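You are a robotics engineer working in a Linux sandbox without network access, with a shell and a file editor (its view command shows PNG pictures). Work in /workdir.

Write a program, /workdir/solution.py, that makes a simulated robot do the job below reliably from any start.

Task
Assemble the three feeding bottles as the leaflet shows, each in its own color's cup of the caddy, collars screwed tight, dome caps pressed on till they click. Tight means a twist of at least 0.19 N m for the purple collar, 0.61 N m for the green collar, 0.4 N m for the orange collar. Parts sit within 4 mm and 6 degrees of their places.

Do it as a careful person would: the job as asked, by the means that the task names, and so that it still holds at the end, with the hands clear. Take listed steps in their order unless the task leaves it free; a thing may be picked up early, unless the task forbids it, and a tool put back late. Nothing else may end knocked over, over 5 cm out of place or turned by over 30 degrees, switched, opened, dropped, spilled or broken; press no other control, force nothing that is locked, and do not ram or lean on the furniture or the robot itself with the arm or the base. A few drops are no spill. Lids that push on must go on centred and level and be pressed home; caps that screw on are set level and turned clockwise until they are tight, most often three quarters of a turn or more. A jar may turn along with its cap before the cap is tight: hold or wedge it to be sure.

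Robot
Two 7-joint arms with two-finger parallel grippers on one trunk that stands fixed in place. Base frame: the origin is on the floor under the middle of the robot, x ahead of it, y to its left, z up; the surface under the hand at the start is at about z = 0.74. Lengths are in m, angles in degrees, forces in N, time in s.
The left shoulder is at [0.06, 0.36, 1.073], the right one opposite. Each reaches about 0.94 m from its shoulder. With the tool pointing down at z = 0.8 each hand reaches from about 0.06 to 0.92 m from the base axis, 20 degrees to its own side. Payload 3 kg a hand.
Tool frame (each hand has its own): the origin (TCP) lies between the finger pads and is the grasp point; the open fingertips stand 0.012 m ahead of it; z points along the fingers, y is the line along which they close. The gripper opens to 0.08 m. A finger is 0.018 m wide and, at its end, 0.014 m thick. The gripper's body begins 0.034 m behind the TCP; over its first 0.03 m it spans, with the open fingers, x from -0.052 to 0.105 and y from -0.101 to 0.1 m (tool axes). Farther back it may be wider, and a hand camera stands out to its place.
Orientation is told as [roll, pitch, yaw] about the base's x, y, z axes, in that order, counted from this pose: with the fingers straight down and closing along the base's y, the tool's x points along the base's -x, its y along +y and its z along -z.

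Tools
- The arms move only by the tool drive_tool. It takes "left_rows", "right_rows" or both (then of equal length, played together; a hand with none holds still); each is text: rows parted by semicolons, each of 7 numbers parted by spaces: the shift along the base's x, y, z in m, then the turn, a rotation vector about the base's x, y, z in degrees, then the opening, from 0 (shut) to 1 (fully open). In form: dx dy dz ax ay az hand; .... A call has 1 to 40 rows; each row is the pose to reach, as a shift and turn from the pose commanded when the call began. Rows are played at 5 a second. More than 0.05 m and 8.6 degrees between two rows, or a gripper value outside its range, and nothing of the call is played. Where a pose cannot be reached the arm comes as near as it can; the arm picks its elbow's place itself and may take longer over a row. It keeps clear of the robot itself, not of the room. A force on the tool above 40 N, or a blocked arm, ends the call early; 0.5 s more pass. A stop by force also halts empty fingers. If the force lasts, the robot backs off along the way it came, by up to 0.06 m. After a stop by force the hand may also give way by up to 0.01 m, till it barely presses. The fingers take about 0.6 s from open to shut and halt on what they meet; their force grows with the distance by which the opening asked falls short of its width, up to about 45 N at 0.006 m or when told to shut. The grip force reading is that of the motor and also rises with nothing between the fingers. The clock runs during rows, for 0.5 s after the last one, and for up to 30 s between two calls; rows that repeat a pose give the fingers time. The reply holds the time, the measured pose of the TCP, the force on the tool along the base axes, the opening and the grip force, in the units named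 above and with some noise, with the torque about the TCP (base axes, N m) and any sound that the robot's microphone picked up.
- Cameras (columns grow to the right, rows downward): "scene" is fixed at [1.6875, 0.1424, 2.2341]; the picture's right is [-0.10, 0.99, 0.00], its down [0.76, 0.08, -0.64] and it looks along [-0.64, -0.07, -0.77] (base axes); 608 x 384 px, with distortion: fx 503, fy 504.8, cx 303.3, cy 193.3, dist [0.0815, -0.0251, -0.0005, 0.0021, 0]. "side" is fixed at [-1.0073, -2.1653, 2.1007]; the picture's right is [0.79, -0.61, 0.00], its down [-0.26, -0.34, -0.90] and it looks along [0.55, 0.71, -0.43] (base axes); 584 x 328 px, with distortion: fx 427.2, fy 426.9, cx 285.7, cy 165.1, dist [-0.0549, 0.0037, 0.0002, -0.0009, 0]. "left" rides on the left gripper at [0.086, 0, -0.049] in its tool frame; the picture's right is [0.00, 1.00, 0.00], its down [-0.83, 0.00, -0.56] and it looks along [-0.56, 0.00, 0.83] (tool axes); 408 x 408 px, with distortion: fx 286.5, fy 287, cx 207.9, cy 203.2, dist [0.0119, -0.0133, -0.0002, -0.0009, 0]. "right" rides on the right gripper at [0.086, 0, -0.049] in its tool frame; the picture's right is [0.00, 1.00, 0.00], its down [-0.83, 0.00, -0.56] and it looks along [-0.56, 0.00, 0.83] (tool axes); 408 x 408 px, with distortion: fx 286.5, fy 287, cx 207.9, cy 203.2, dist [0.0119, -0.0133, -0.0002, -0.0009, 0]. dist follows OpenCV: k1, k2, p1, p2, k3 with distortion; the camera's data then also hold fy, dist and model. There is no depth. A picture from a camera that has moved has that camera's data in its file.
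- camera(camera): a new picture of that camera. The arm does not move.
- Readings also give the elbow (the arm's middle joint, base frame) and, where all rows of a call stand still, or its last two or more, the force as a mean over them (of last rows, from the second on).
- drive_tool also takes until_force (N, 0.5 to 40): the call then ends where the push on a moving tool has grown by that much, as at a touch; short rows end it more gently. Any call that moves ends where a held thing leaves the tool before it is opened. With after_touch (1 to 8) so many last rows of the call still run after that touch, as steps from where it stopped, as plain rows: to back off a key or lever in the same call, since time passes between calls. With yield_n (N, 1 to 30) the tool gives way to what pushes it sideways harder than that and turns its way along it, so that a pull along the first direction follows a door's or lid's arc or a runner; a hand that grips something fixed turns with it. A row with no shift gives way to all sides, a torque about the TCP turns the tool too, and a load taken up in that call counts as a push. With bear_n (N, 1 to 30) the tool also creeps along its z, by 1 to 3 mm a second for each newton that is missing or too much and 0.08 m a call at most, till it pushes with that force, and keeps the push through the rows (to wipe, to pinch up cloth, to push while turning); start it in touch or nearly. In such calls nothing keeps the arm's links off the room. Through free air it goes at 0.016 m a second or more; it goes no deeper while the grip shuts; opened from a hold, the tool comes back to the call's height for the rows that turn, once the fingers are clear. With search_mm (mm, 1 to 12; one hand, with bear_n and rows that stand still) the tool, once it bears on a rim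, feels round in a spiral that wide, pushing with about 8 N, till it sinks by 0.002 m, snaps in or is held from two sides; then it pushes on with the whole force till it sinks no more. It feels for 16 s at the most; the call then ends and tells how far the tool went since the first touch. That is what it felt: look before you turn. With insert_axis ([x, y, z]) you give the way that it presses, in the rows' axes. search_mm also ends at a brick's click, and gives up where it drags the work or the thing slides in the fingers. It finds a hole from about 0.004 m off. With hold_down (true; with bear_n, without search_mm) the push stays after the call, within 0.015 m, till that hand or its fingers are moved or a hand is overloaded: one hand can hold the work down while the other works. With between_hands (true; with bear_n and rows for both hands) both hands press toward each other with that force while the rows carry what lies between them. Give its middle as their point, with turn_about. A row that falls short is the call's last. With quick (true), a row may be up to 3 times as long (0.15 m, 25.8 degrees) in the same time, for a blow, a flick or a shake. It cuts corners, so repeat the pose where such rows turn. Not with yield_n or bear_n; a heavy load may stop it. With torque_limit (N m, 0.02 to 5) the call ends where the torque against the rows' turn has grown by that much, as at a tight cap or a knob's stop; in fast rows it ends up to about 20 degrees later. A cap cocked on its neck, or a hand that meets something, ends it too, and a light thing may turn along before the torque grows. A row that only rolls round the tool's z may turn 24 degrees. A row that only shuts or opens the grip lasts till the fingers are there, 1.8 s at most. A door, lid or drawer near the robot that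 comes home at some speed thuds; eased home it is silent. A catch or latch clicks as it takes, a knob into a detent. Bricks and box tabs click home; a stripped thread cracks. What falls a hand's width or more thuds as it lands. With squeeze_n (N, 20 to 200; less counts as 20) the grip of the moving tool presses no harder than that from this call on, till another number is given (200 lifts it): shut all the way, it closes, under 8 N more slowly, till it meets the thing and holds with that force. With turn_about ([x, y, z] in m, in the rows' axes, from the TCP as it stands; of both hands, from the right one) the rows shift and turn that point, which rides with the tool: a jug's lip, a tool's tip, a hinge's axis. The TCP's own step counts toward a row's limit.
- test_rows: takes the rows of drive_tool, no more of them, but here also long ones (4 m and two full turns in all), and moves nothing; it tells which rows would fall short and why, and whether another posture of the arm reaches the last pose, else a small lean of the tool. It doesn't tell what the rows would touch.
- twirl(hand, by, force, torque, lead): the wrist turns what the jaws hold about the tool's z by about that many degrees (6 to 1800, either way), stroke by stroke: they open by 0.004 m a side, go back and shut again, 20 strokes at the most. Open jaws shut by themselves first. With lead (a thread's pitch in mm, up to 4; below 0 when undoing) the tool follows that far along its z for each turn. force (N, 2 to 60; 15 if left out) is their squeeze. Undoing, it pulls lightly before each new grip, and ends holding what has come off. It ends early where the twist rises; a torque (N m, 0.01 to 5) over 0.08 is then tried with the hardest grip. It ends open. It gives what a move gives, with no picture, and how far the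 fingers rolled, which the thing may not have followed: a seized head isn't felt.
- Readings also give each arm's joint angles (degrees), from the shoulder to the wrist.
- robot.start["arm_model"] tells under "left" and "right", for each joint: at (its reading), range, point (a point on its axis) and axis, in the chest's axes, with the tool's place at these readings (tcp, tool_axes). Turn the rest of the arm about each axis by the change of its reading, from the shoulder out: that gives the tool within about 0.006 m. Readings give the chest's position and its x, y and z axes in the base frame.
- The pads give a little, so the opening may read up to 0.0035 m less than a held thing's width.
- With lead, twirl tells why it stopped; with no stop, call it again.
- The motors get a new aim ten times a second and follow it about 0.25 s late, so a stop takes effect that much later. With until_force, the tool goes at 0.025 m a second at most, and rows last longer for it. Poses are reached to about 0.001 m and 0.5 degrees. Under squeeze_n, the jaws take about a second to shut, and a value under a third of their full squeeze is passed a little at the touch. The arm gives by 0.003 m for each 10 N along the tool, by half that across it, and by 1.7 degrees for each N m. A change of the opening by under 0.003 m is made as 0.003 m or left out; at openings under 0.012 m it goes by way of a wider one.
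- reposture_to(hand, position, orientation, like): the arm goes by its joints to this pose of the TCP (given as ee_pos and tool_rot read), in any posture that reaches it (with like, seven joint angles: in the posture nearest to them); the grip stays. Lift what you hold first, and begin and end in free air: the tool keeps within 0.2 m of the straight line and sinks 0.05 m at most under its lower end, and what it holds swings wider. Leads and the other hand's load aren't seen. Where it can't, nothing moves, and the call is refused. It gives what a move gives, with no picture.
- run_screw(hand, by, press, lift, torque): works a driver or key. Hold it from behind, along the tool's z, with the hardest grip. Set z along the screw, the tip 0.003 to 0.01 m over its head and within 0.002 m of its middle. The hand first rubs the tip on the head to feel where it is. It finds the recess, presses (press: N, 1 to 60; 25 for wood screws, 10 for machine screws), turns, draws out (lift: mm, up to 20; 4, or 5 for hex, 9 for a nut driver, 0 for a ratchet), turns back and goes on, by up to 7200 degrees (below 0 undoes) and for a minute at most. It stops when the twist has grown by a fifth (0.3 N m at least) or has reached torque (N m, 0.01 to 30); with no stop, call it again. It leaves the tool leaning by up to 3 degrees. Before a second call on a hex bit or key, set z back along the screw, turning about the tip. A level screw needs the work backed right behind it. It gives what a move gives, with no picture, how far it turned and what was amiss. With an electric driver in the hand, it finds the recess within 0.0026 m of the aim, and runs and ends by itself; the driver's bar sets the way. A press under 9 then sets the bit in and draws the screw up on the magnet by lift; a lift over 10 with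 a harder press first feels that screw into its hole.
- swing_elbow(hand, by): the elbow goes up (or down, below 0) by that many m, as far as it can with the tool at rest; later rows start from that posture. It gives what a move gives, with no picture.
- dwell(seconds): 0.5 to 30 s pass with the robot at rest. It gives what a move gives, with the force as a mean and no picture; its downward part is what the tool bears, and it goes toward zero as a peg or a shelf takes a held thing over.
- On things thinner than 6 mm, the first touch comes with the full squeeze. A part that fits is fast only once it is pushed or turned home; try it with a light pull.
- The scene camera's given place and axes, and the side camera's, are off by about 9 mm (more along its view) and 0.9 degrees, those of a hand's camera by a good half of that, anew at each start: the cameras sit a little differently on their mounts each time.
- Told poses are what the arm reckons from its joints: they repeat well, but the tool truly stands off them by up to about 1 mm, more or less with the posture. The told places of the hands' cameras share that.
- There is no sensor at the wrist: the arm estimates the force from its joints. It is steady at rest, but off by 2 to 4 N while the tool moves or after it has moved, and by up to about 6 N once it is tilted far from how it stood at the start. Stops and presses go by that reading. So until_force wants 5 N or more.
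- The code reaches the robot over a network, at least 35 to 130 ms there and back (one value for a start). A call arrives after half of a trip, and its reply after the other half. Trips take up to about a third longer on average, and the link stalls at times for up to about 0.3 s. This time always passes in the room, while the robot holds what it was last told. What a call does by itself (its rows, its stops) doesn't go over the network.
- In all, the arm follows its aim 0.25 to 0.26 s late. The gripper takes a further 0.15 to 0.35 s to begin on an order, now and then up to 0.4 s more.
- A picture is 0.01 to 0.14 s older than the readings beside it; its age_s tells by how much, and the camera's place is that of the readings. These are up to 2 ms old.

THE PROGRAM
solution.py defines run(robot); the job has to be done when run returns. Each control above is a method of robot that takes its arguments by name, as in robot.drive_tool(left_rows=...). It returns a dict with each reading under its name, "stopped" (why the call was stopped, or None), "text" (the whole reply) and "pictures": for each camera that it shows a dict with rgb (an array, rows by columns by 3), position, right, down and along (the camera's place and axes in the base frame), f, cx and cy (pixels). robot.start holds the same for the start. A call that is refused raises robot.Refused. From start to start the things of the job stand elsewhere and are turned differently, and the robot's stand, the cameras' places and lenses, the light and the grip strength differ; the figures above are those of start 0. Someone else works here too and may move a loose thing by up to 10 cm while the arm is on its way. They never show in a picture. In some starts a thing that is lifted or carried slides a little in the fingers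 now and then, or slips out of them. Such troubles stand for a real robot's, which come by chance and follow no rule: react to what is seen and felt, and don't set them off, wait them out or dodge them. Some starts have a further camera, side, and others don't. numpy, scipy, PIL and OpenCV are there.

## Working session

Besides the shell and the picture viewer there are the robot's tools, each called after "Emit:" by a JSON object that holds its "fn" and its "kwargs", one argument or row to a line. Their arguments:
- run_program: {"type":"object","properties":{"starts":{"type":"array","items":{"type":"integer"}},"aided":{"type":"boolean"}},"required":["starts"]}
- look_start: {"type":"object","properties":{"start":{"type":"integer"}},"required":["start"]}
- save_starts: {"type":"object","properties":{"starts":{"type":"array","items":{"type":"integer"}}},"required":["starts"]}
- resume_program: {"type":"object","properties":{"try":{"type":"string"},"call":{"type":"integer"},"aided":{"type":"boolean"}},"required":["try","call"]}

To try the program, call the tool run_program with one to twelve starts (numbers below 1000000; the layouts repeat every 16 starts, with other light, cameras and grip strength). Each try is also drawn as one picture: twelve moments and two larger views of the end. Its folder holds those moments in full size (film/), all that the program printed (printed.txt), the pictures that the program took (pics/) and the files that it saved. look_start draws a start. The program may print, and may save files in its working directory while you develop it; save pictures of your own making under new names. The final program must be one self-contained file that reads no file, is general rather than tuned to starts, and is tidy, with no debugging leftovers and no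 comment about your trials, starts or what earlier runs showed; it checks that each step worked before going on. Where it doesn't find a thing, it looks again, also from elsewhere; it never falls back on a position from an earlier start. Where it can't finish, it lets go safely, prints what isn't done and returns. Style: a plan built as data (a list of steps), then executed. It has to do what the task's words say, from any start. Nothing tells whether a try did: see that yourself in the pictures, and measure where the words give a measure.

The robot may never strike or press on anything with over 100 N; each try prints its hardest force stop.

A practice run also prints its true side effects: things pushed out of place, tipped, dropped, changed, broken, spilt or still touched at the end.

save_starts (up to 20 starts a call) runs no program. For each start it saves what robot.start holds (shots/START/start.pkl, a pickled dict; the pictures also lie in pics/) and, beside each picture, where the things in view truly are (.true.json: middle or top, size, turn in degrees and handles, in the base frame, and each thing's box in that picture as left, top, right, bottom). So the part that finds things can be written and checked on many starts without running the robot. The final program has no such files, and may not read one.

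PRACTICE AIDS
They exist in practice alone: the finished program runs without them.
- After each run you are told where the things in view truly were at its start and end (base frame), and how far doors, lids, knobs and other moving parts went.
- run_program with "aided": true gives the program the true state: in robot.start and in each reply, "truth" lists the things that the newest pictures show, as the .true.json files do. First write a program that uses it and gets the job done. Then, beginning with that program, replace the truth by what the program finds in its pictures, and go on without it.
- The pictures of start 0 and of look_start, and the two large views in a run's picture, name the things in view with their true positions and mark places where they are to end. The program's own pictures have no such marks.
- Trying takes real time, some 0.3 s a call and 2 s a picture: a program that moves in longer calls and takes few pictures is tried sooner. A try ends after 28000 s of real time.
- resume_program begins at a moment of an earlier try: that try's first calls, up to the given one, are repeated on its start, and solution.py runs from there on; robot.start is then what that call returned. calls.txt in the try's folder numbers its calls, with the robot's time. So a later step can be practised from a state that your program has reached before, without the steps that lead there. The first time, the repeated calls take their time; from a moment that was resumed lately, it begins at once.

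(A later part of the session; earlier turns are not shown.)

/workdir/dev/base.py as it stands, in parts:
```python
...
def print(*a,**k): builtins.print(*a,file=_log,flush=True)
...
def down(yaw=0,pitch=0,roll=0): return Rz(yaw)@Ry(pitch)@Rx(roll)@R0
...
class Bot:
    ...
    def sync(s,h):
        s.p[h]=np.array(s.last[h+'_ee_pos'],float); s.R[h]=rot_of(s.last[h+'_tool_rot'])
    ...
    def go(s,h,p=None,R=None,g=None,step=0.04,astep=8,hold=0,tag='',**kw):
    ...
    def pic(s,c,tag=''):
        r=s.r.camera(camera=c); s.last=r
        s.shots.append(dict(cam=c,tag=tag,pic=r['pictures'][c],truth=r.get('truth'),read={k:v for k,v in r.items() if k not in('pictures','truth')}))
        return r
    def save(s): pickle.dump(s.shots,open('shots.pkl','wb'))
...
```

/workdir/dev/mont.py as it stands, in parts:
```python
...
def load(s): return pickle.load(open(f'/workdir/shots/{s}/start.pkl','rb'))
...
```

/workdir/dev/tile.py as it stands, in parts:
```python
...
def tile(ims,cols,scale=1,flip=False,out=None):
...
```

```bash
cd /workdir; cat dev/tile.py; cat dev/mont.py; ls shots/0 shots/0/pics; cat shots/0/pics/000_scene.true.json | head -80; cat runs/013_start1/calls.txt | head -60; cat dev/e3.py
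```

```text
import sys,cv2,numpy as np
def tile(ims,cols,scale=1,flip=False,out=None):
    ims=[cv2.resize(i,None,fx=scale,fy=scale,interpolation=cv2.INTER_CUBIC) for i in ims]
    if flip: ims=[i[::-1,::-1] for i in ims]
    H=max(i.shape[0] for i in ims);W=max(i.shape[1] for i in ims)
    ims=[np.pad(i,((0,H-i.shape[0]),(0,W-i.shape[1]),(0,0))) for i in ims]
    while len(ims)%cols: ims.append(np.zeros_like(ims[0]))
    m=np.vstack([np.hstack(ims[k:k+cols]) for k in range(0,len(ims),cols)])
    if out: cv2.imwrite(out,m)
    return m
if __name__=='__main__':
    out,cols,scale,flip=sys.argv[1],int(sys.argv[2]),float(sys.argv[3]),int(sys.argv[4])
    tile([cv2.imread(f) for f in sys.argv[5:]],cols,scale,flip,out)
import pickle,cv2,numpy as np,sys
def load(s): return pickle.load(open(f'/workdir/shots/{s}/start.pkl','rb'))
if __name__=='__main__':
  for g in range(4):
    ims=[load(s)['pictures']['scene']['rgb'] for s in range(4*g,4*g+4)]
    ims=[cv2.resize(i,None,fx=1.5,fy=1.5,interpolation=cv2.INTER_CUBIC) for i in ims]
    H=max(i.shape[0] for i in ims);W=max(i.shape[1] for i in ims)
    ims=[np.pad(i,((0,H-i.shape[0]),(0,W-i.shape[1]),(0,0))) for i in ims]
    m=np.vstack([np.hstack(ims[:2]),np.hstack(ims[2:])])
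    cv2.imwrite(f'/workdir/v/scene{g}.png',m[...,::-1])
shots/0:
pics
start.pkl

shots/0/pics:
000_left.json
000_left.png
000_left.true.json
000_right.json
000_right.png
000_right.true.json
000_scene.json
000_scene.png
000_scene.true.json
000_side.json
000_side.png
000_side.true.json
{"time_s": 0.0, "things": [{"name": "bottle caddy", "centre": [0.682, -0.078, 0.758], "size": [0.26, 0.086, 0.036], "yaw": -102.0, "tilt": 0, "foot_top_z": [0.74, 0.775], "box": [236, 219, 312, 256]}, {"name": "purple feeding bottle", "centre": [0.669, 0.267, 0.793], "size": [0.056, 0.056, 0.106], "yaw": 149.0, "tilt": 0, "foot_top_z": [0.74, 0.846], "box": [363, 220, 381, 250]}, {"name": "bottle nipple", "centre": [0.441, -0.01, 0.762], "size": [0.043, 0.043, 0.045], "yaw": -59.0, "tilt": 0, "foot_top_z": [0.74, 0.785], "box": [295, 180, 306, 192]}, {"name": "green feeding bottle", "centre": [0.532, -0.329, 0.793], "size": [0.056, 0.056, 0.106], "yaw": 37.0, "tilt": 0, "foot_top_z": [0.74, 0.846], "box": [203, 177, 221, 205]}, {"name": "bottle nipple", "centre": [0.529, 0.16, 0.762], "size": [0.043, 0.043, 0.045], "yaw": 173.0, "tilt": 0, "foot_top_z": [0.74, 0.785], "box": [337, 201, 349, 213]}, {"name": "orange feeding bottle", "centre": [0.631, 0.386, 0.793], "size": [0.056, 0.056, 0.106], "yaw": 165.0, "tilt": 0, "foot_top_z": [0.74, 0.846], "box": [397, 215, 417, 244]}, {"name": "bottle nipple", "centre": [0.474, -0.155, 0.762], "size": [0.043, 0.043, 0.045], "yaw": -87.0, "tilt": 0, "foot_top_z": [0.74, 0.785], "box": [256, 184, 268, 195]}, {"name": "purple collar", "centre": [0.863, -0.267, 0.752], "size": [0.054, 0.054, 0.024], "yaw": -164.0, "tilt": 0, "foot_top_z": [0.74, 0.764], "box": [201, 268, 218, 284]}, {"name": "purple dome cap", "centre": [0.605, 0.172, 0.76], "size": [0.05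, 0.05, 0.041], "yaw": -12.0, "tilt": 0, "foot_top_z": [0.74, 0.781], "box": [338, 216, 353, 232]}, {"name": "green collar", "centre": [0.708, 0.176, 0.752], "size": [0.054, 0.054, 0.024], "yaw": -33.0, "tilt": 0, "foot_top_z": [0.74, 0.764], "box": [337, 241, 353, 257]}, {"name": "green dome cap", "centre": [0.664, -0.326, 0.76], "size": [0.05, 0.05, 0.041], "yaw": 128.0, "tilt": 0, "foot_top_z": [0.74, 0.781], "box": [199, 217, 214, 234]}, {"name": "orange collar", "centre": [0.389, -0.326, 0.752], "size": [0.054, 0.054, 0.024], "yaw": -81.0, "tilt": 0, "foot_top_z": [0.74, 0.764], "box": [215, 164, 229, 177]}, {"name": "orange dome cap", "centre": [0.567, -0.058, 0.76], "size": [0.05, 0.05, 0.041], "yaw": 15.0, "tilt": 0, "foot_top_z": [0.74, 0.781], "box": [276, 203, 291, 218]}]}1 2.3 s drive_tool
2 3.6 s drive_tool
3 4.8 s drive_tool
4 4.8 s camera
5 5.6 s drive_tool
6 6.3 s drive_tool
7 7.5 s drive_tool
8 10.6 s drive_tool
9 12.0 s drive_tool
10 13.5 s drive_tool
11 14.7 s drive_tool
12 14.7 s camera
13 17.2 s drive_tool
14 18.9 s drive_tool
15 19.9 s drive_tool
16 19.9 s camera
17 21.7 s drive_tool
18 22.9 s drive_tool
19 23.0 s camera
20 23.8 s drive_tool
21 24.9 s drive_tool
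22 26.1 s drive_tool
23 29.6 s drive_tool
24 31.4 s drive_tool
25 32.9 s drive_tool
26 34.1 s drive_tool
27 34.1 s camera
28 36.1 s drive_tool
29 36.2 s camera
30 37.9 s drive_tool
31 38.9 s drive_tool
32 38.9 s camera
33 40.7 s drive_tool
34 41.7 s drive_tool
35 44.0 s drive_tool
36 45.2 s drive_tool
37 45.2 s camera
38 46.0 s drive_tool
39 47.1 s drive_tool
40 48.3 s drive_tool
41 51.2 s drive_tool
42 53.0 s drive_tool
43 55.3 s drive_tool
44 56.3 s drive_tool
45 56.3 s camera
46 60.7 s drive_tool
47 60.8 s camera
48 62.1 s drive_tool
49 63.1 s drive_tool
50 68.0 s drive_tool
51 68.1 s camera
52 68.8 s drive_tool
53 70.2 s drive_tool
54 73.1 s drive_tool
55 76.1 s drive_tool
56 77.8 s drive_tool
57 79.6 s drive_tool
58 79.7 s camera
59 81.0 s drive_tool
60 81.1 s camera
def tr(b,names):
    for t in b.last.get('truth') or []:
        if any(n in t['name'] for n in names) and np.hypot(t['centre'][0]-0.72,t['centre'][1]-0.05)<0.07: print('      T',t['name'],t['centre'],t['yaw'],t['tilt'],t['foot_top_z'])
def run(robot):
    b=Bot(robot); h='left'
    a=np.radians(-101); cup=np.array([0.713,0.005])-0.082*np.array([np.cos(a),np.sin(a)])
    b.go('right',[0.4,-0.4,1.05])
    def pick(name,t,zg,zt=0.98):
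        b.go(h,[*t,0.98],down(0),g=1); b.go(h,[*t,0.89]); b.pic(h,'pre')
        t=min((x['centre'][:2] for x in b.last['truth'] if name in x['name']),key=lambda c:np.hypot(*(np.array(c)-t)))
        b.go(h,[*t,0.89]); b.go(h,[*t,zg+0.02]); b.go(h,[*t,zg],step=0.01)
        b.go(h,g=0,hold=5,squeeze_n=20,tag='grip'); b.go(h,[*t,zt]); b.go(h,[*cup,zt])
    def look(tag): b.pic(h,tag); tr(b,['caddy','purple f','green coll','purple dome','nipple'])
    pick('purple f',(0.601,0.236),0.841,0.98)
    b.go(h,[*cup,0.885]); look('bottle over'); b.go(h,[*cup,0.84],step=0.005,until_force=6,tag='bottle down')
    b.go(h,g=0.7,hold=3); b.go(h,[*cup,0.92]); look('bottle')
    pick('nipple',(0.556,-0.012),0.7625)
    b.go(h,[*cup,0.885]); look('nipple over'); b.go(h,[*cup,0.855],step=0.003,until_force=5,tag='nipple down'); look('nipple down')
    b.go(h,g=0.5,hold=3); b.go(h,[*cup,0.92]); look('nipple')
    pick('green coll',(0.498,0.229),0.760)
    b.go(h,[*cup,0.92]); look('collar over'); b.go(h,[*cup,0.85],step=0.003,until_force=6,tag='collar down'); look('collar down')
    b.save()
```

View /workdir/start0/pics/000_scene.png

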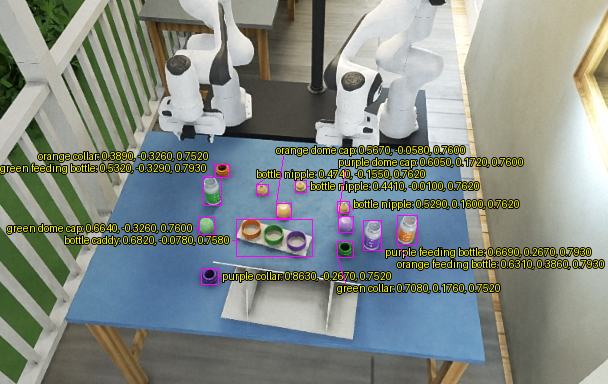

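View /workdir/runs/013_start1/film.png

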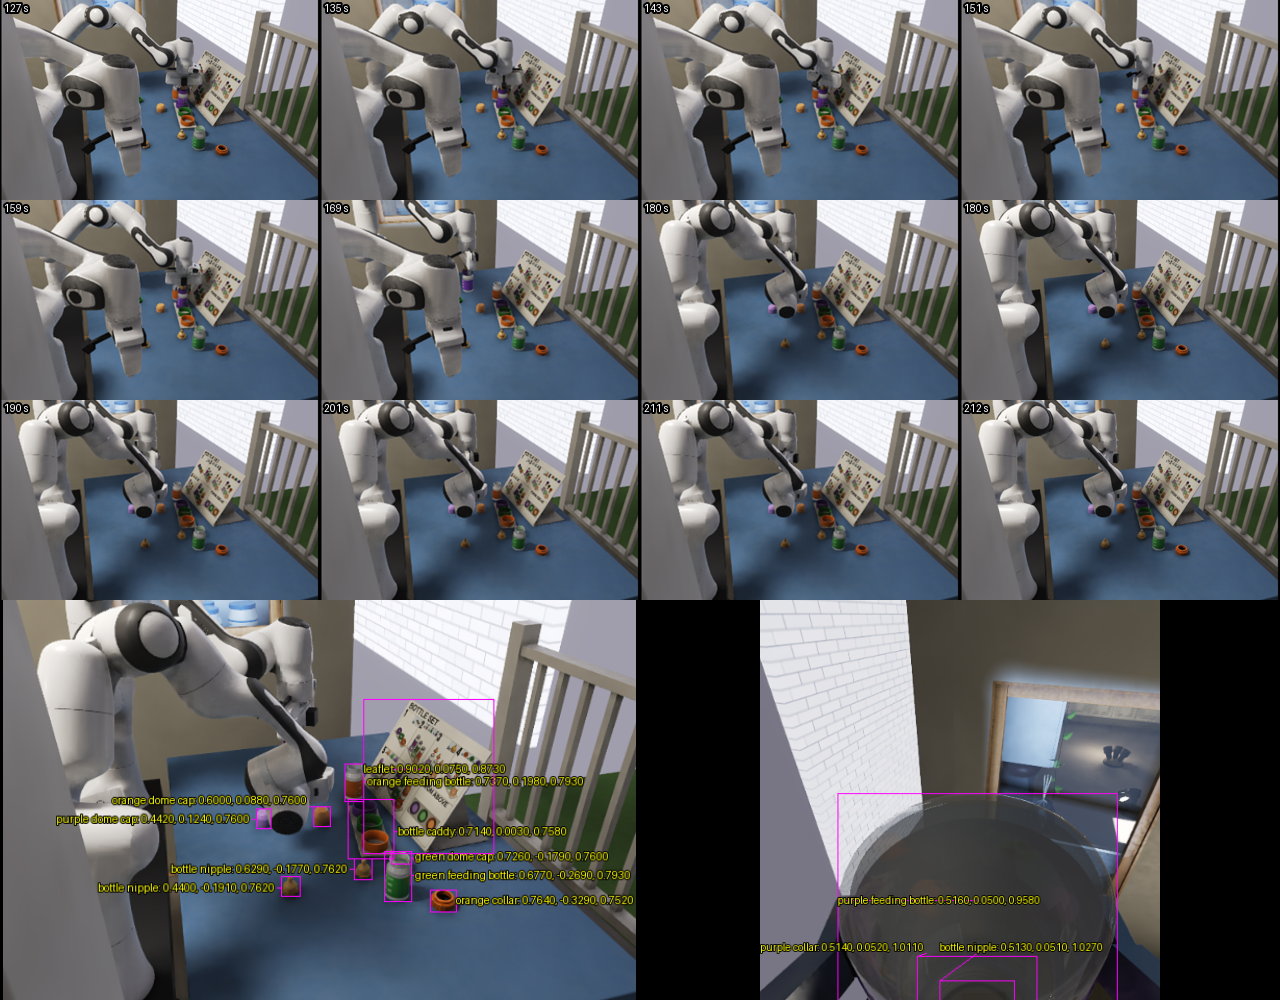

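```bash
cd /workdir; cat > dev/lay.py <<'E'
import json,glob,numpy as np,pickle,cv2
def things(s):
    T={}
    for f in glob.glob(f'/workdir/shots/{s}/pics/*.true.json'):
        for t in json.load(open(f))['things']:
            T[(t['name'],round(t['centre'][0],2),round(t['centre'][1],2))]=t
    return list(T.values())
if __name__=='__main__':
    S=np.array([[0.06,0.36],[0.06,-0.36]]); ims=[]
    for s in range(16):
        T=things(s); im=np.full((330,400,3),255,np.uint8)
        P=lambda x,y:(int((0.66-y)*300),int((1.15-x)*300))
        for sh in S: cv2.circle(im,P(*sh),int(0.795*300),(200,200,200),1)
        for t in T:
            n=t['name']; c=np.array(t['centre'][:2]); col=(160,0,160) if 'purple' in n else (0,160,0) if 'green' in n else (0,120,255) if 'orange' in n else (0,200,200)
            if n in('bottle caddy','leaflet'):
                a=np.radians(t['yaw']); u=np.array([np.cos(a),np.sin(a)]); v=np.array([-u[1],u[0]]); w,h=t['size'][:2]
                cv2.polylines(im,[np.array([P(*(c+i*u*w/2+j*v*h/2)) for i,j in((1,1),(1,-1),(-1,-1),(-1,1))])],True,(0,0,0))
                if n!='leaflet':
                    cups=[c+k*0.082*u for k in(-1,0,1)]
                    for q,cc in zip(cups,((160,0,160),(0,160,0),(0,120,255))): cv2.circle(im,P(*q),10,cc,1)
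                    print(s,len(T),'cups',[np.round(np.linalg.norm(S-q,axis=1),3).tolist() for q in cups])
            else:
                cv2.circle(im,P(*c),int(t['size'][0]*150),col,-1 if 'feeding' in n else 2)
                if 'dome' in n: cv2.circle(im,P(*c),2,col,-1)
        cv2.putText(im,str(s),(5,20),0,0.7,(0,0,0)); cv2.rectangle(im,(0,0),(399,329),(0,0,0)); ims.append(im[:290])
    from tile import tile
    tile(ims,4,out='/workdir/v/a.png')
    st=pickle.load(open('/workdir/shots/0/start.pkl','rb'))
    print(st['arm_model']); print(st['text'][-900:])
E
cd dev; python lay.py
```

```text
0 13 cups [[0.732, 0.735], [0.761, 0.683], [0.797, 0.638]]
1 14 cups [[0.723, 0.803], [0.743, 0.748], [0.772, 0.698]]
2 13 cups [[0.858, 0.893], [0.827, 0.929], [0.804, 0.971]]
3 14 cups [[0.76, 0.669], [0.818, 0.649], [0.879, 0.639]]
4 14 cups [[0.532, 0.651], [0.454, 0.657], [0.378, 0.673]]
5 14 cups [[0.779, 0.701], [0.832, 0.678], [0.89, 0.664]]
6 13 cups [[0.596, 0.317], [0.596, 0.399], [0.606, 0.481]]
7 14 cups [[0.754, 0.741], [0.798, 0.707], [0.847, 0.68]]
8 14 cups [[0.864, 0.772], [0.782, 0.73], [0.701, 0.695]]
9 13 cups [[0.763, 0.832], [0.784, 0.78], [0.812, 0.733]]
10 13 cups [[0.754, 0.815], [0.775, 0.762], [0.804, 0.715]]
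11 13 cups [[0.688, 0.643], [0.746, 0.618], [0.809, 0.602]]
12 13 cups [[0.658, 0.6], [0.724, 0.671], [0.793, 0.745]]
13 13 cups [[0.73, 0.722], [0.774, 0.685], [0.825, 0.657]]
14 13 cups [[0.602, 0.668], [0.534, 0.605], [0.47, 0.547]]
15 13 cups [[0.707, 0.737], [0.749, 0.697], [0.797, 0.665]]
{'left': {'at': [19.46, -6.1, 4.86, 130.07, 0.62, 56.02, 23.93], 'range': [[-164.0, 164.0], [-99.0, 99.0], [-164.0, 164.0], [6.0, 174.0], [-164.0, 164.0], [-33.0, 179.0], [-209.0, 119.0]], 'point': [[0.06, 0.36, 0.0], [0.06, 0.36, 0.0], [0.0283, 0.3712, 0.3142], [0.1031, 0.3374, 0.3229], [0.4358, 0.1886, 0.1767], [0.4358, 0.1886, 0.1767], [0.5163, 0.1529, 0.0696]], 'axis': [[0.0, 0.0, -1.0], [0.3331, 0.9429, 0.0], [0.1002, -0.0354, -0.9943], [0.4114, 0.9114, 0.009], [-0.7578, 0.3365, 0.5591], [0.4058, 0.9139, 0.0], [0.0002, -0.0001, 1.0]], 'slides': [False, False, False, False, False, False, False], 'tcp': [0.5162, 0.1529, -0.0304], 'tool_axes': [[-1.0, 0.0003, 0.0002], [0.0003, 1.0, 0.0001], [-0.0002, 0.0001, -1.0]]}, 'right': {'at': [0.2, -9.38, 2.72, 126.51, 0.53, 62.91, 2.64], 'range': [[-164.0, 164.0], [-99.0, 99.0], [-164.0, 164.0], [6.0, 174.0], [-164.0, 164.0], [-33.0, 179.0], [-209.0, 119.0]], 'point': [[0.06, -0.36, 0.0], [0.06, -0.36, 0.0], [0.0085, -0.3602, 0.3118], [0.0898, -0.356, 0.3252], [0.4687, -0.3377, 0.2234], [0.4687, -0.3377, 0.2234], [0.5565, -0.3336, 0.1164]], 'axis': [[0.0, 0.0, 1.0], [-0.0035, 1.0, 0.0], [-0.163, -0.0006, 0.9866], [-0.0503, 0.9987, -0.0077], [0.8889, 0.0412, -0.4562], [-0.0461, 0.9989, 0.0005], [-0.0009, 0.0005, -1.0]], 'slides': [False, False, False, False, False, False, False], 'tcp': [0.5564, -0.3335, 0.0164], 'tool_axes': [[-1.0, -0.0001, 0.0009], [-0.0001, 1.0, 0.0005], [-0.0009, 0.0005, -1.0]]}}
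clock: 0.0
left_ee_pos: [0.516, 0.1529, 1.0426]
left_tool_rot: [0.0, 0.0, 0.0]
left_contact_force: [0.0, 0.0, 0.0]
left_ft_torque: [0.0, 0.0, 0.0]
left_gripper_width: 0.0799
left_gripper_force: 0.0
left_joint angles: [19.5, -6.1, 4.9, 130.1, 0.6, 56.0, 23.9]
left_elbow: [0.1028, 0.337, 1.3959]
right_ee_pos: [0.5564, -0.3334, 1.0896]
right_tool_rot: [0.0, 0.1, 0.0]
right_contact_force: [0.0, 0.0, 0.0]
right_ft_torque: [0.0, 0.0, 0.0]
right_gripper_width: 0.0799
right_gripper_force: 0.1
right_joint angles: [0.2, -9.4, 2.7, 126.5, 0.5, 62.9, 2.6]
right_elbow: [0.0901, -0.3561, 1.398]
chest position: [0.0, 0.0001, 1.0731]
chest axes: [[1.0, 0.0, 0.0], [0.0, 1.0, 0.0], [0.0, 0.0, 1.0]]
```

View /workdir/v/a.png

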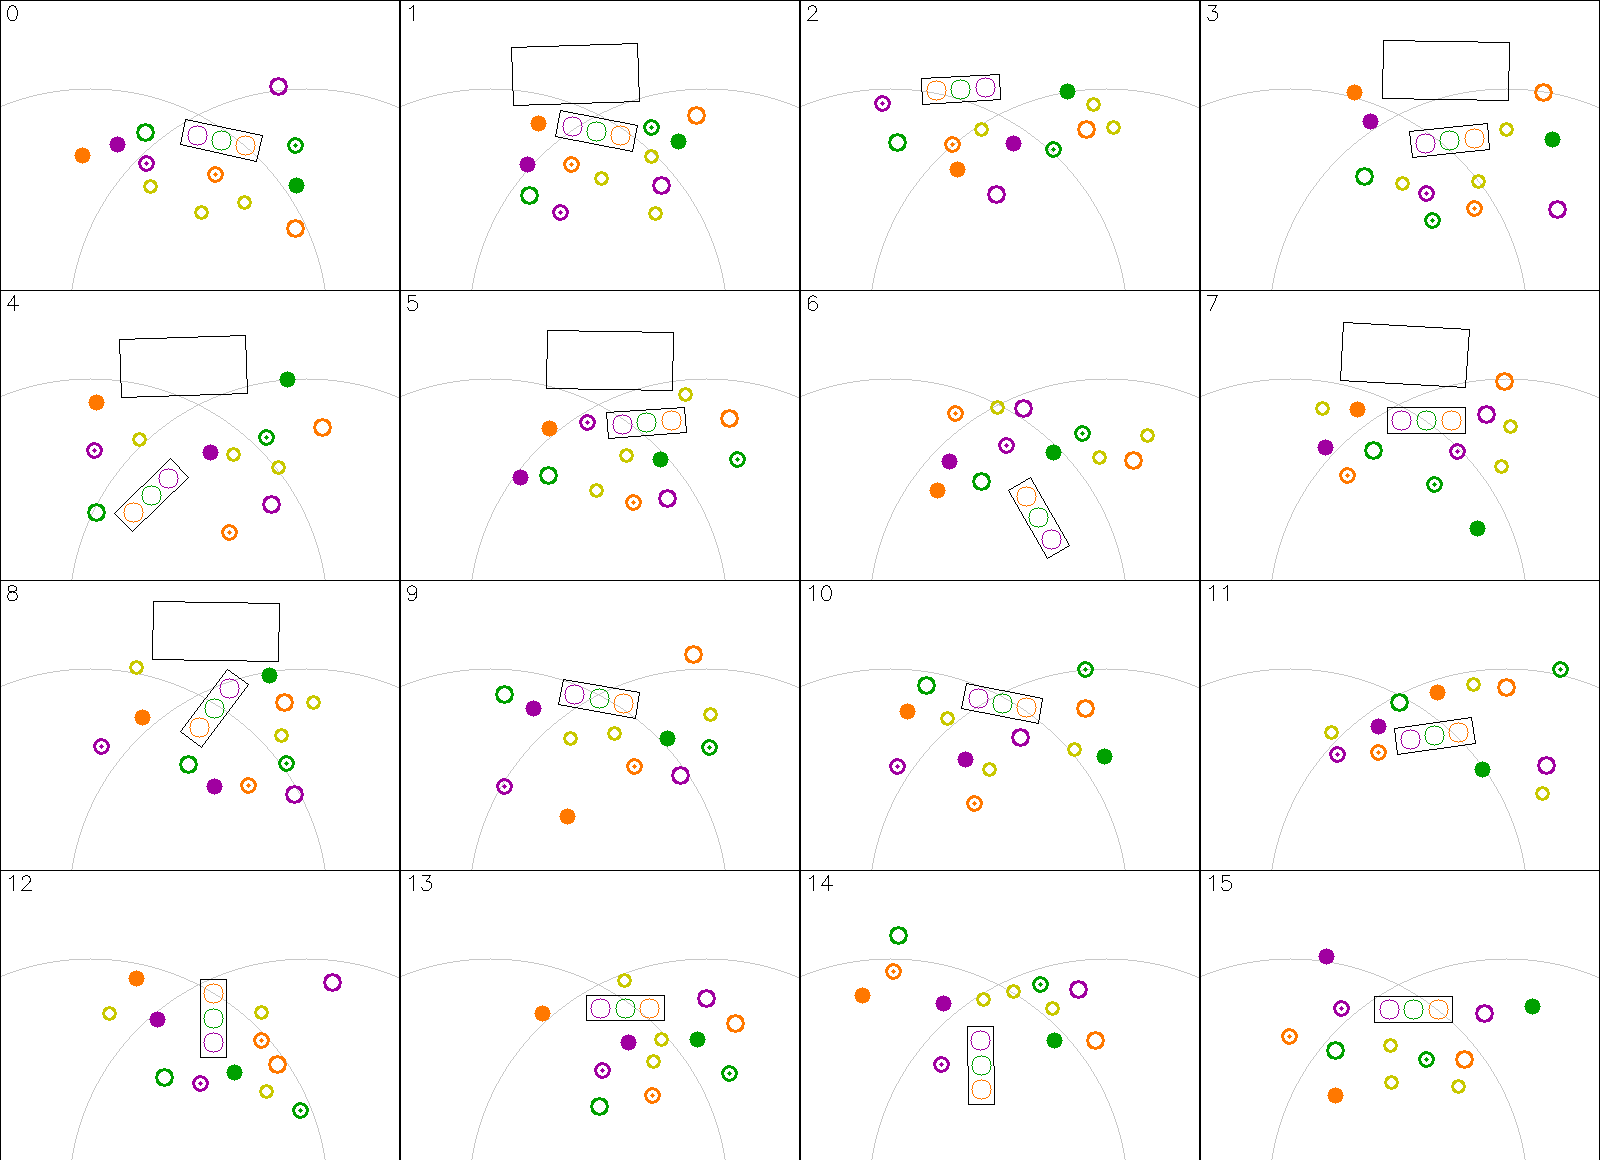

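```bash
cd /workdir/dev; python - <<'E'
import pickle,cv2
from tile import tile
S=pickle.load(open('../runs/005_start1/shots.pkl','rb'))
print([(s['tag'],s['read']['left_ee_pos']) for s in S])
tile([s['pic']['rgb'][...,::-1] for s in S][:12],4,1,True,'../v/a.png')
S=pickle.load(open('../runs/003_start1/shots.pkl','rb'))
print([(s['tag'],s['cam']) for s in S])
tile([s['pic']['rgb'][...,::-1] for s in S if s['cam']=='left'][:12],4,1,True,'../v/b.png')
E
head -c 2500 ../runs/013_start1/log.txt
```

```text
[157.7] relax left p=[0.7301, 0.0847, 0.8654] r=[0.2, -0.1, -108.7] F=[2.3, 1.3, -0.6] T=[-0.04, 0.22, -0.12] w=0.0517 gf=33.6 q=[3.4, 47.8, 24.8, 82.1, -22.3, 54.8, -74.8] stop=None
    >> stops so far: 1, the hardest at 40 N
[159.2]  left p=[0.73, 0.0848, 0.8659] r=[0.2, -0.1, -108.7] F=[2.3, 1.6, -1.4] T=[-0.06, 0.19, -0.14] w=0.0676 gf=0.0 q=[3.4, 47.8, 24.8, 82.1, -22.2, 54.8, -74.8] stop=None
    >> stops so far: 1, the hardest at 40 N
[162.6]  left p=[0.7303, 0.0844, 0.8661] r=[0.3, -0.1, 0.4] F=[-1.3, 0.1, -0.7] T=[-0.1, -0.25, -0.13] w=0.0676 gf=0.1 q=[18.5, 44.9, 5.0, 82.4, -4.8, 52.9, 25.3] stop=None
    >> stops so far: 1, the hardest at 40 N
      T [('bottle', [0.73, 0.086, 0.802], 175.0, 0), ('collar', [0.73, 0.086, 0.856], -4.0, 0)]
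[163.4]  left p=[0.73, 0.0861, 0.8653] r=[-0.2, 0.0, -0.4] F=[0.4, 2.6, -1.8] T=[-0.37, -0.17, -0.16] w=0.0676 gf=0.1 q=[18.0, 44.7, 5.4, 82.8, -4.5, 52.5, 24.2] stop=None
    >> stops so far: 1, the hardest at 40 N
[165.2]  left p=[0.7302, 0.0866, 0.8649] r=[-0.2, 0.0, -0.4] F=[-0.9, 1.3, -0.1] T=[-0.23, -0.25, -0.13] w=0.0529 gf=33.9 q=[18.0, 44.8, 5.4, 82.8, -4.5, 52.6, 24.2] stop=None
    >> stops so far: 1, the hardest at 40 N
[167.3]  left p=[0.73, 0.0868, 1.0201] r=[-0.2, 0.0, -0.4] F=[0.9, 1.7, -1.6] T=[-0.26, -0.06, -0.2] w=0.0529 gf=34.4 q=[17.8, 34.7, 6.0, 76.3, -3.4, 69.2, 23.6] stop=None
    >> stops so far: 1, the hardest at 40 N
      T [('bottle', [0.729, 0.086, 0.958], 175.0, 0), ('collar', [0.729, 0.086, 1.011], -4.0, 0)]
[169.3]  left p=[0.5193, 0.0503, 1.0197] r=[-0.2, 0.0, -0.4] F=[-0.4, 0.8, 0.9] T=[-0.02, -0.17, -0.12] w=0.0529 gf=33.7 q=[23.2, 4.2, 10.9, 121.3, -0.8, 54.4, 34.2] stop=None
    >> stops so far: 1, the hardest at 40 N
[172.6]  right p=[0.4816, -0.0959, 0.9938] r=[0.4, -45.1, 74.9] F=[-2.1, -1.6, -0.5] T=[-0.02, -0.29, -0.07] w=0.08 gf=0.0 q=[102.2, -30.9, -73.5, 152.1, 34.2, 8.3, -84.8] stop=None
    >> stops so far: 1, the hardest at 40 N
[176.3]  right p=[0.4948, -0.0468, 0.9433] r=[111.5, -90.0, -36.6] F=[-2.0, -0.9, -1.1] T=[-0.11, -0.23, -0.06] w=0.08 gf=0.0 q=[64.8, 20.8, -45.2, 145.6, 129.1, 89.6, -155.8] stop=None
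    >> stops so far: 1, the hardest at 40 N
      T [('bottle', [0.519, 0.05, 0.957], 175.0, 0), ('collar', [0.519, 0.05, 1.01], -4.0, 0)]
[177.9]  right p=[0.5197, 0.0484, 0.9432] r=[103.9, -90.0, -29.0] F=[-1.2, -1.9, 0.0] T=[-0.16, -0.27, 0.06] w=0.08 gf=0.3 q=[68.3, 27.2, -38.5, 134.0, 139.8, 82.6, -151.8] stop=None
    >> stops so far: 1, the hardest aTraceback (most recent call last):
  File "<stdin>", line 4, in <module>
KeyError: 'left_ee_pos'
```

View /workdir/v/a.png

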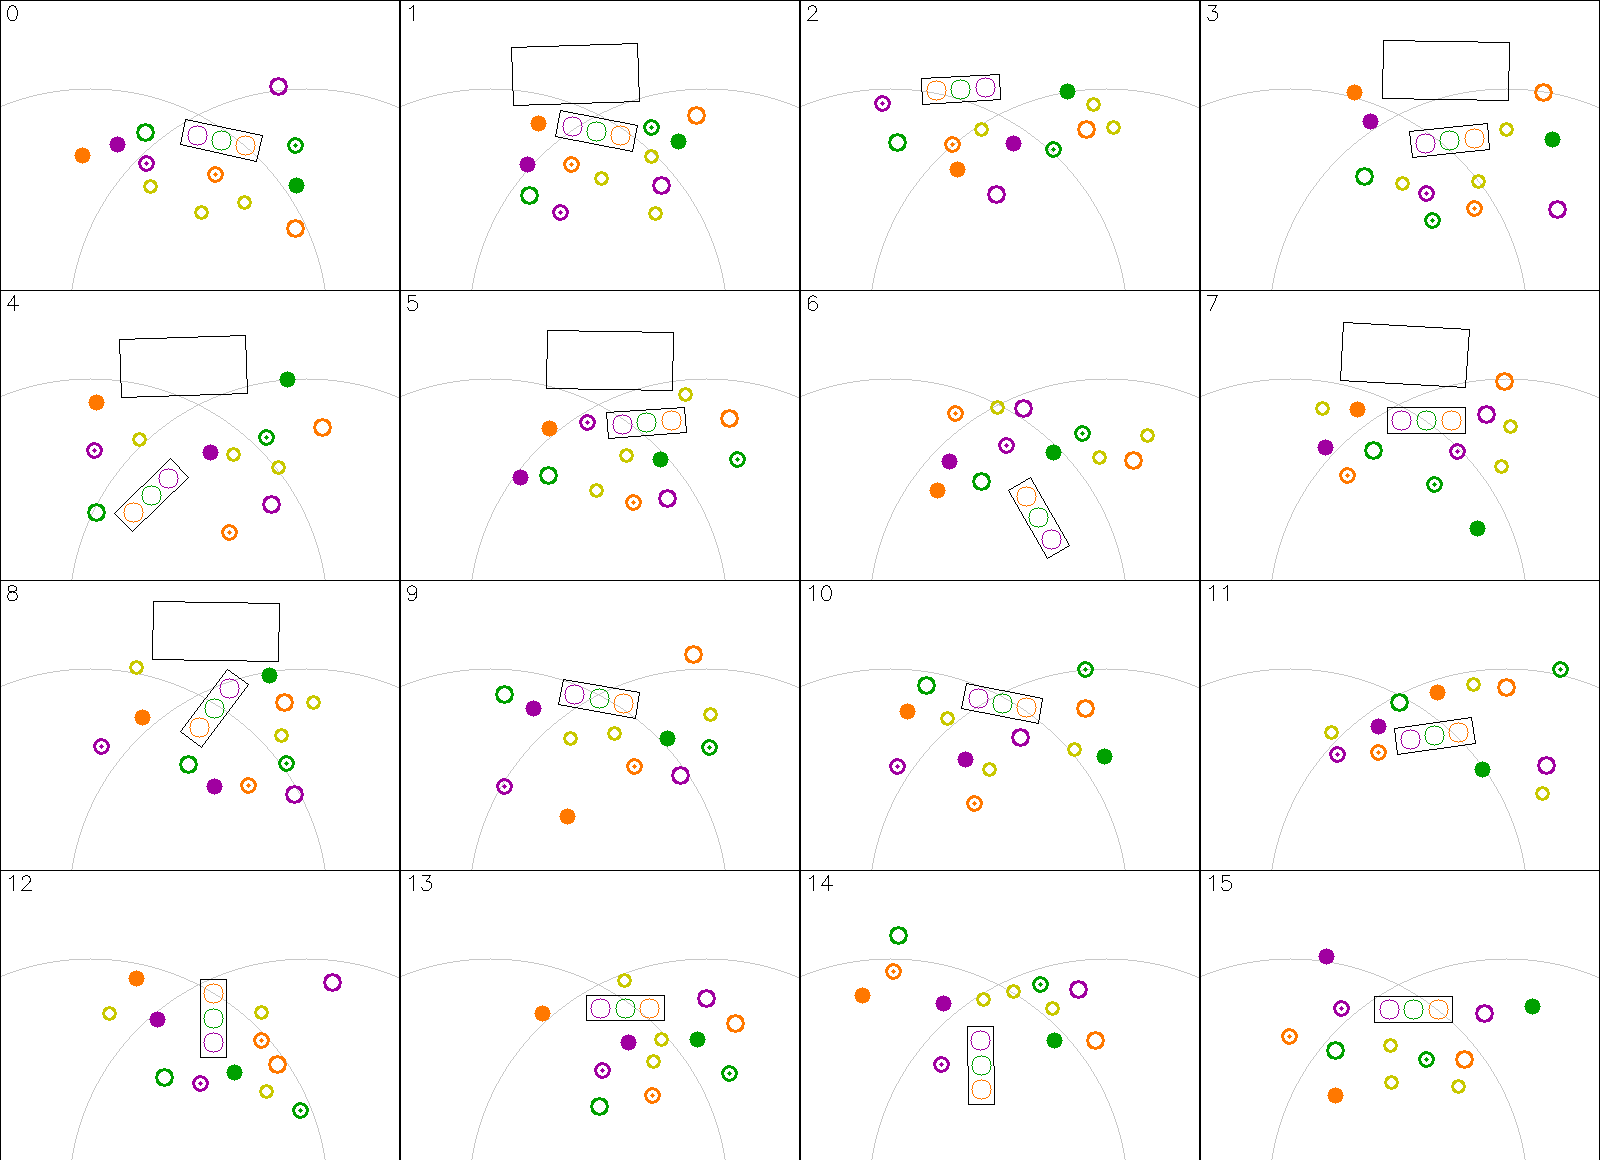

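View /workdir/v/b.png

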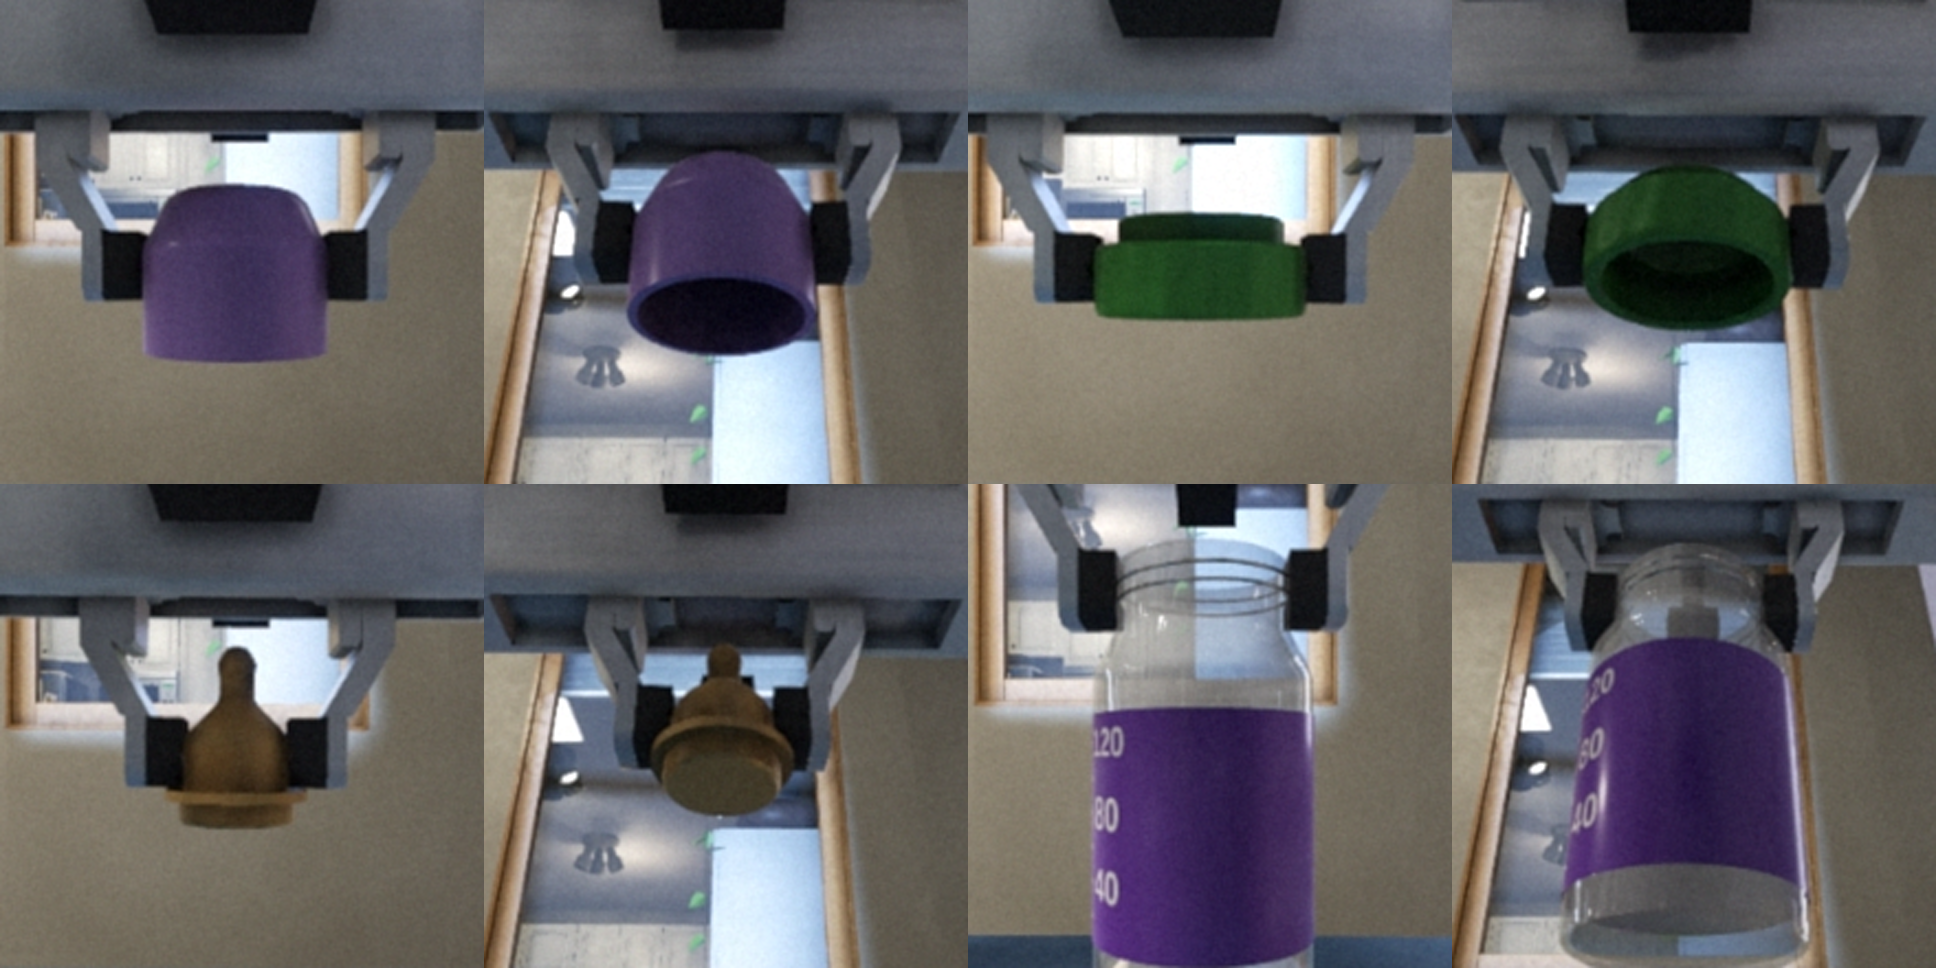

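```bash
cd /workdir/dev; python - <<'E'
import pickle,cv2
from tile import tile
S=pickle.load(open('../runs/005_start1/shots.pkl','rb'))
print(S[0]['read']); print({k:v for k,v in S[0]['pic'].items() if k!='rgb'})
print([(s['tag']) for s in S])
tile([s['pic']['rgb'][...,::-1] for s in S][:12],4,1,True,'../v/a.png')
S=pickle.load(open('../runs/003_start1/shots.pkl','rb'))
print([(s['tag'],s['cam']) for s in S])
E
```

```text
{'stopped': None, 'text': 'taken', 'taken': ''}
{'position': array([0.5153, 0.2359, 0.9375]), 'right': array([-1.e-03,  1.e+00,  6.e-04]), 'down': array([8.264e-01, 5.000e-04, 5.632e-01]), 'along': array([ 0.5632,  0.001 , -0.8264]), 'f': 286.5, 'cx': 207.9, 'cy': 203.2, 'fy': 287.0, 'dist': array([ 0.0119, -0.0133, -0.0002, -0.0009,  0.    ]), 'model': 'radial', 'age_s': 0.013}
['pre', 'bottle over', 'bottle', 'pre', 'nipple over', 'nipple down', 'nipple', 'pre', 'collar over', 'collar down']
[('held dome', 'left'), ('side dome', 'right'), ('side dome', 'right'), ('held collar', 'left'), ('side collar', 'right'), ('side collar', 'right'), ('held nipple', 'left'), ('side nipple', 'right'), ('side nipple', 'right'), ('held bottle', 'left'), ('side bottle', 'right'), ('side bottle', 'right'), ('caddy', 'left'), ('caddy', 'left'), ('caddy', 'left')]
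```

View /workdir/v/a.png

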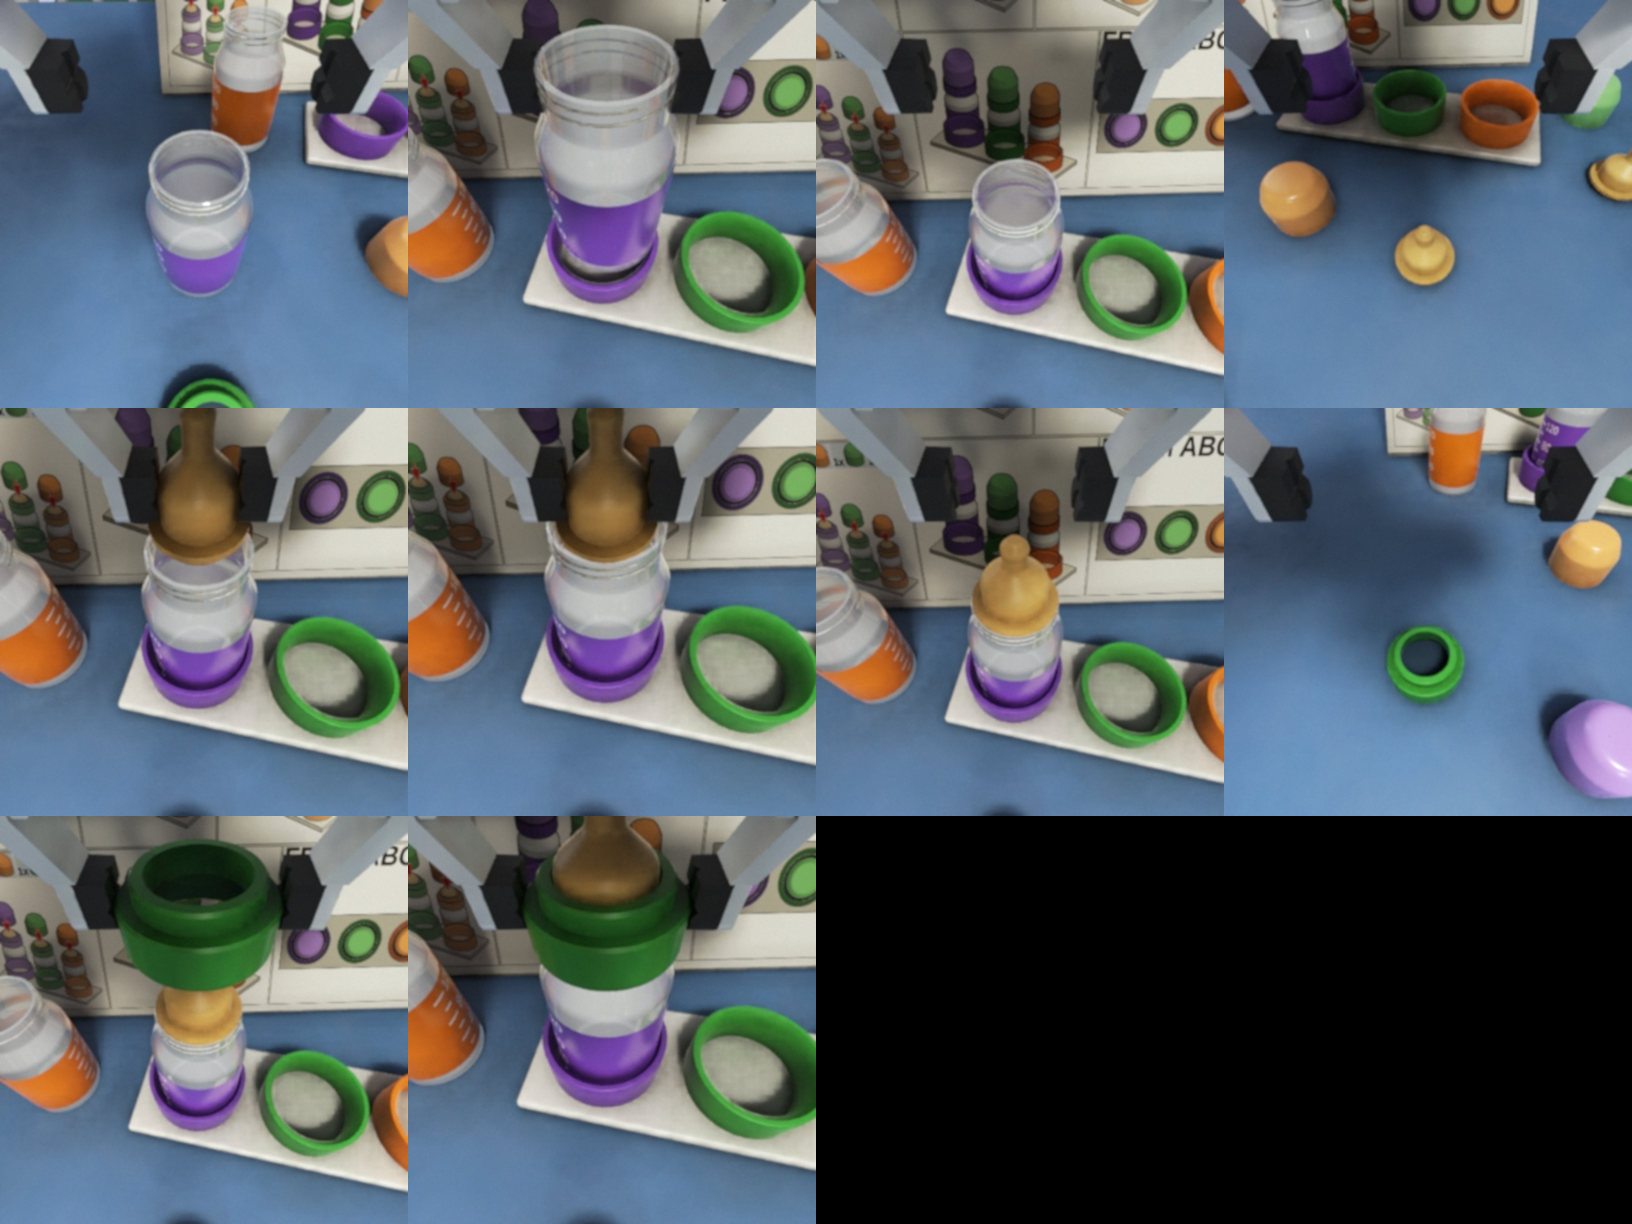

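```bash
cd /workdir; cat > dev/e7.py <<'E'
def run(robot):
    b=Bot(robot)
    park={'left':[0.35,0.45,1.08],'right':[0.35,-0.45,1.08]}
    def near(name,t): return min((x for x in b.last['truth'] if name in x['name']),key=lambda c:np.hypot(*(np.array(c['centre'][:2])-t)))
    def tr(cup):
        print('      T',[(t['name'][-6:],t['centre'],t['yaw'],t['tilt']) for t in b.last.get('truth') or [] if np.hypot(*(np.array(t['centre'][:2])-cup))<0.03])
    def look(h,tag,cup): b.pic(h,tag); tr(cup)
    def pick(h,name,t,zg,cup,zt=0.99,yaw=0):
        t=np.array(t); b.go(h,[*t,zt],down(yaw),g=1); b.go(h,[*t,0.90]); b.pic(h,'pre')
        t=near(name,t)['centre'][:2]
        b.go(h,[*t,0.90]); b.go(h,[*t,zg+0.02],g=0.85); b.go(h,[*t,zg],step=0.01)
        b.go(h,g=0,hold=5,squeeze_n=20,tag='grip '+name); b.go(h,[*t,zt]); b.go(h,[*cup,zt],down(0))
    def parkit(h): b.go(h,[*b.p[h][:2],1.05]); b.go(h,park[h],down(0))
    def screw(h,cup,n):
        b.go(h,g=0.85,hold=2); b.sync(h)
        for k in range(n):
            y0=40 if h=='left' else 100
            b.go(h,R=down(y0-90)) if k else None
            b.go(h,[*cup,0.866],down(y0)); b.go(h,g=0,hold=2,squeeze_n=200)
            b.go(h,[*cup,0.858],hold=2,tag='press')
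            for j in (1,2,3):
                b.go(h,[*cup,0.858-0.0006*j],down(y0-60*j),astep=15,hold=2,tag='turn'); look(h,'turn',cup)
            b.go(h,[*cup,0.865]); b.go(h,g=0.85,hold=2)
    a=np.radians(-101); u=0.082*np.array([np.cos(a),np.sin(a)]); G=np.array([0.713,0.005]); O=G+u
    parkit('left'); h='right'
    pick(h,'green f',(0.677,-0.269),0.842,G); b.go(h,[*G,0.885]); b.go(h,[*G,0.84],step=0.005,until_force=6,tag='bottle down'); b.go(h,g=0.7,hold=3); b.go(h,[*G,0.92]); look(h,'bottle',G)
    G=np.array(near('green f',G)['centre'][:2]); b.go(h,[*G,0.99])
    pick(h,'nipple',(0.629,-0.177),0.7625,G,yaw=-20); b.go(h,[*G,0.89]); b.go(h,[*G,0.855],step=0.003,until_force=5,tag='nipple down'); b.go(h,g=0.55,hold=3); b.go(h,[*G,0.93]); look(h,'nipple',G)
    parkit(h); h='left'
    pick(h,'green coll',(0.498,0.229),0.760,G); b.go(h,[*G,0.92]); b.go(h,[*G,0.85],step=0.003,until_force=6,tag='collar down'); look(h,'collar',G)
    screw(h,G,5)
    b.go(h,R=down(-50)); b.go(h,R=down(0)); parkit(h); h='right'
    pick(h,'green dome',(0.726,-0.179),0.765,G,yaw=-20); b.go(h,[*G,0.93]); look(h,'dome over',G)
    b.go(h,[*G,0.87],step=0.003,until_force=5,tag='dome down'); look(h,'dome',G); b.go(h,g=0,hold=2,squeeze_n=200)
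    for k in range(12):
        b.go(h,b.p[h]-[0,0,0.002],hold=2,tag='push'); look(h,'push',G)
        if b.last['stopped']: break
    b.save()
E
cat dev/base.py dev/e7.py > solution.py
```

```text
(no output)
```

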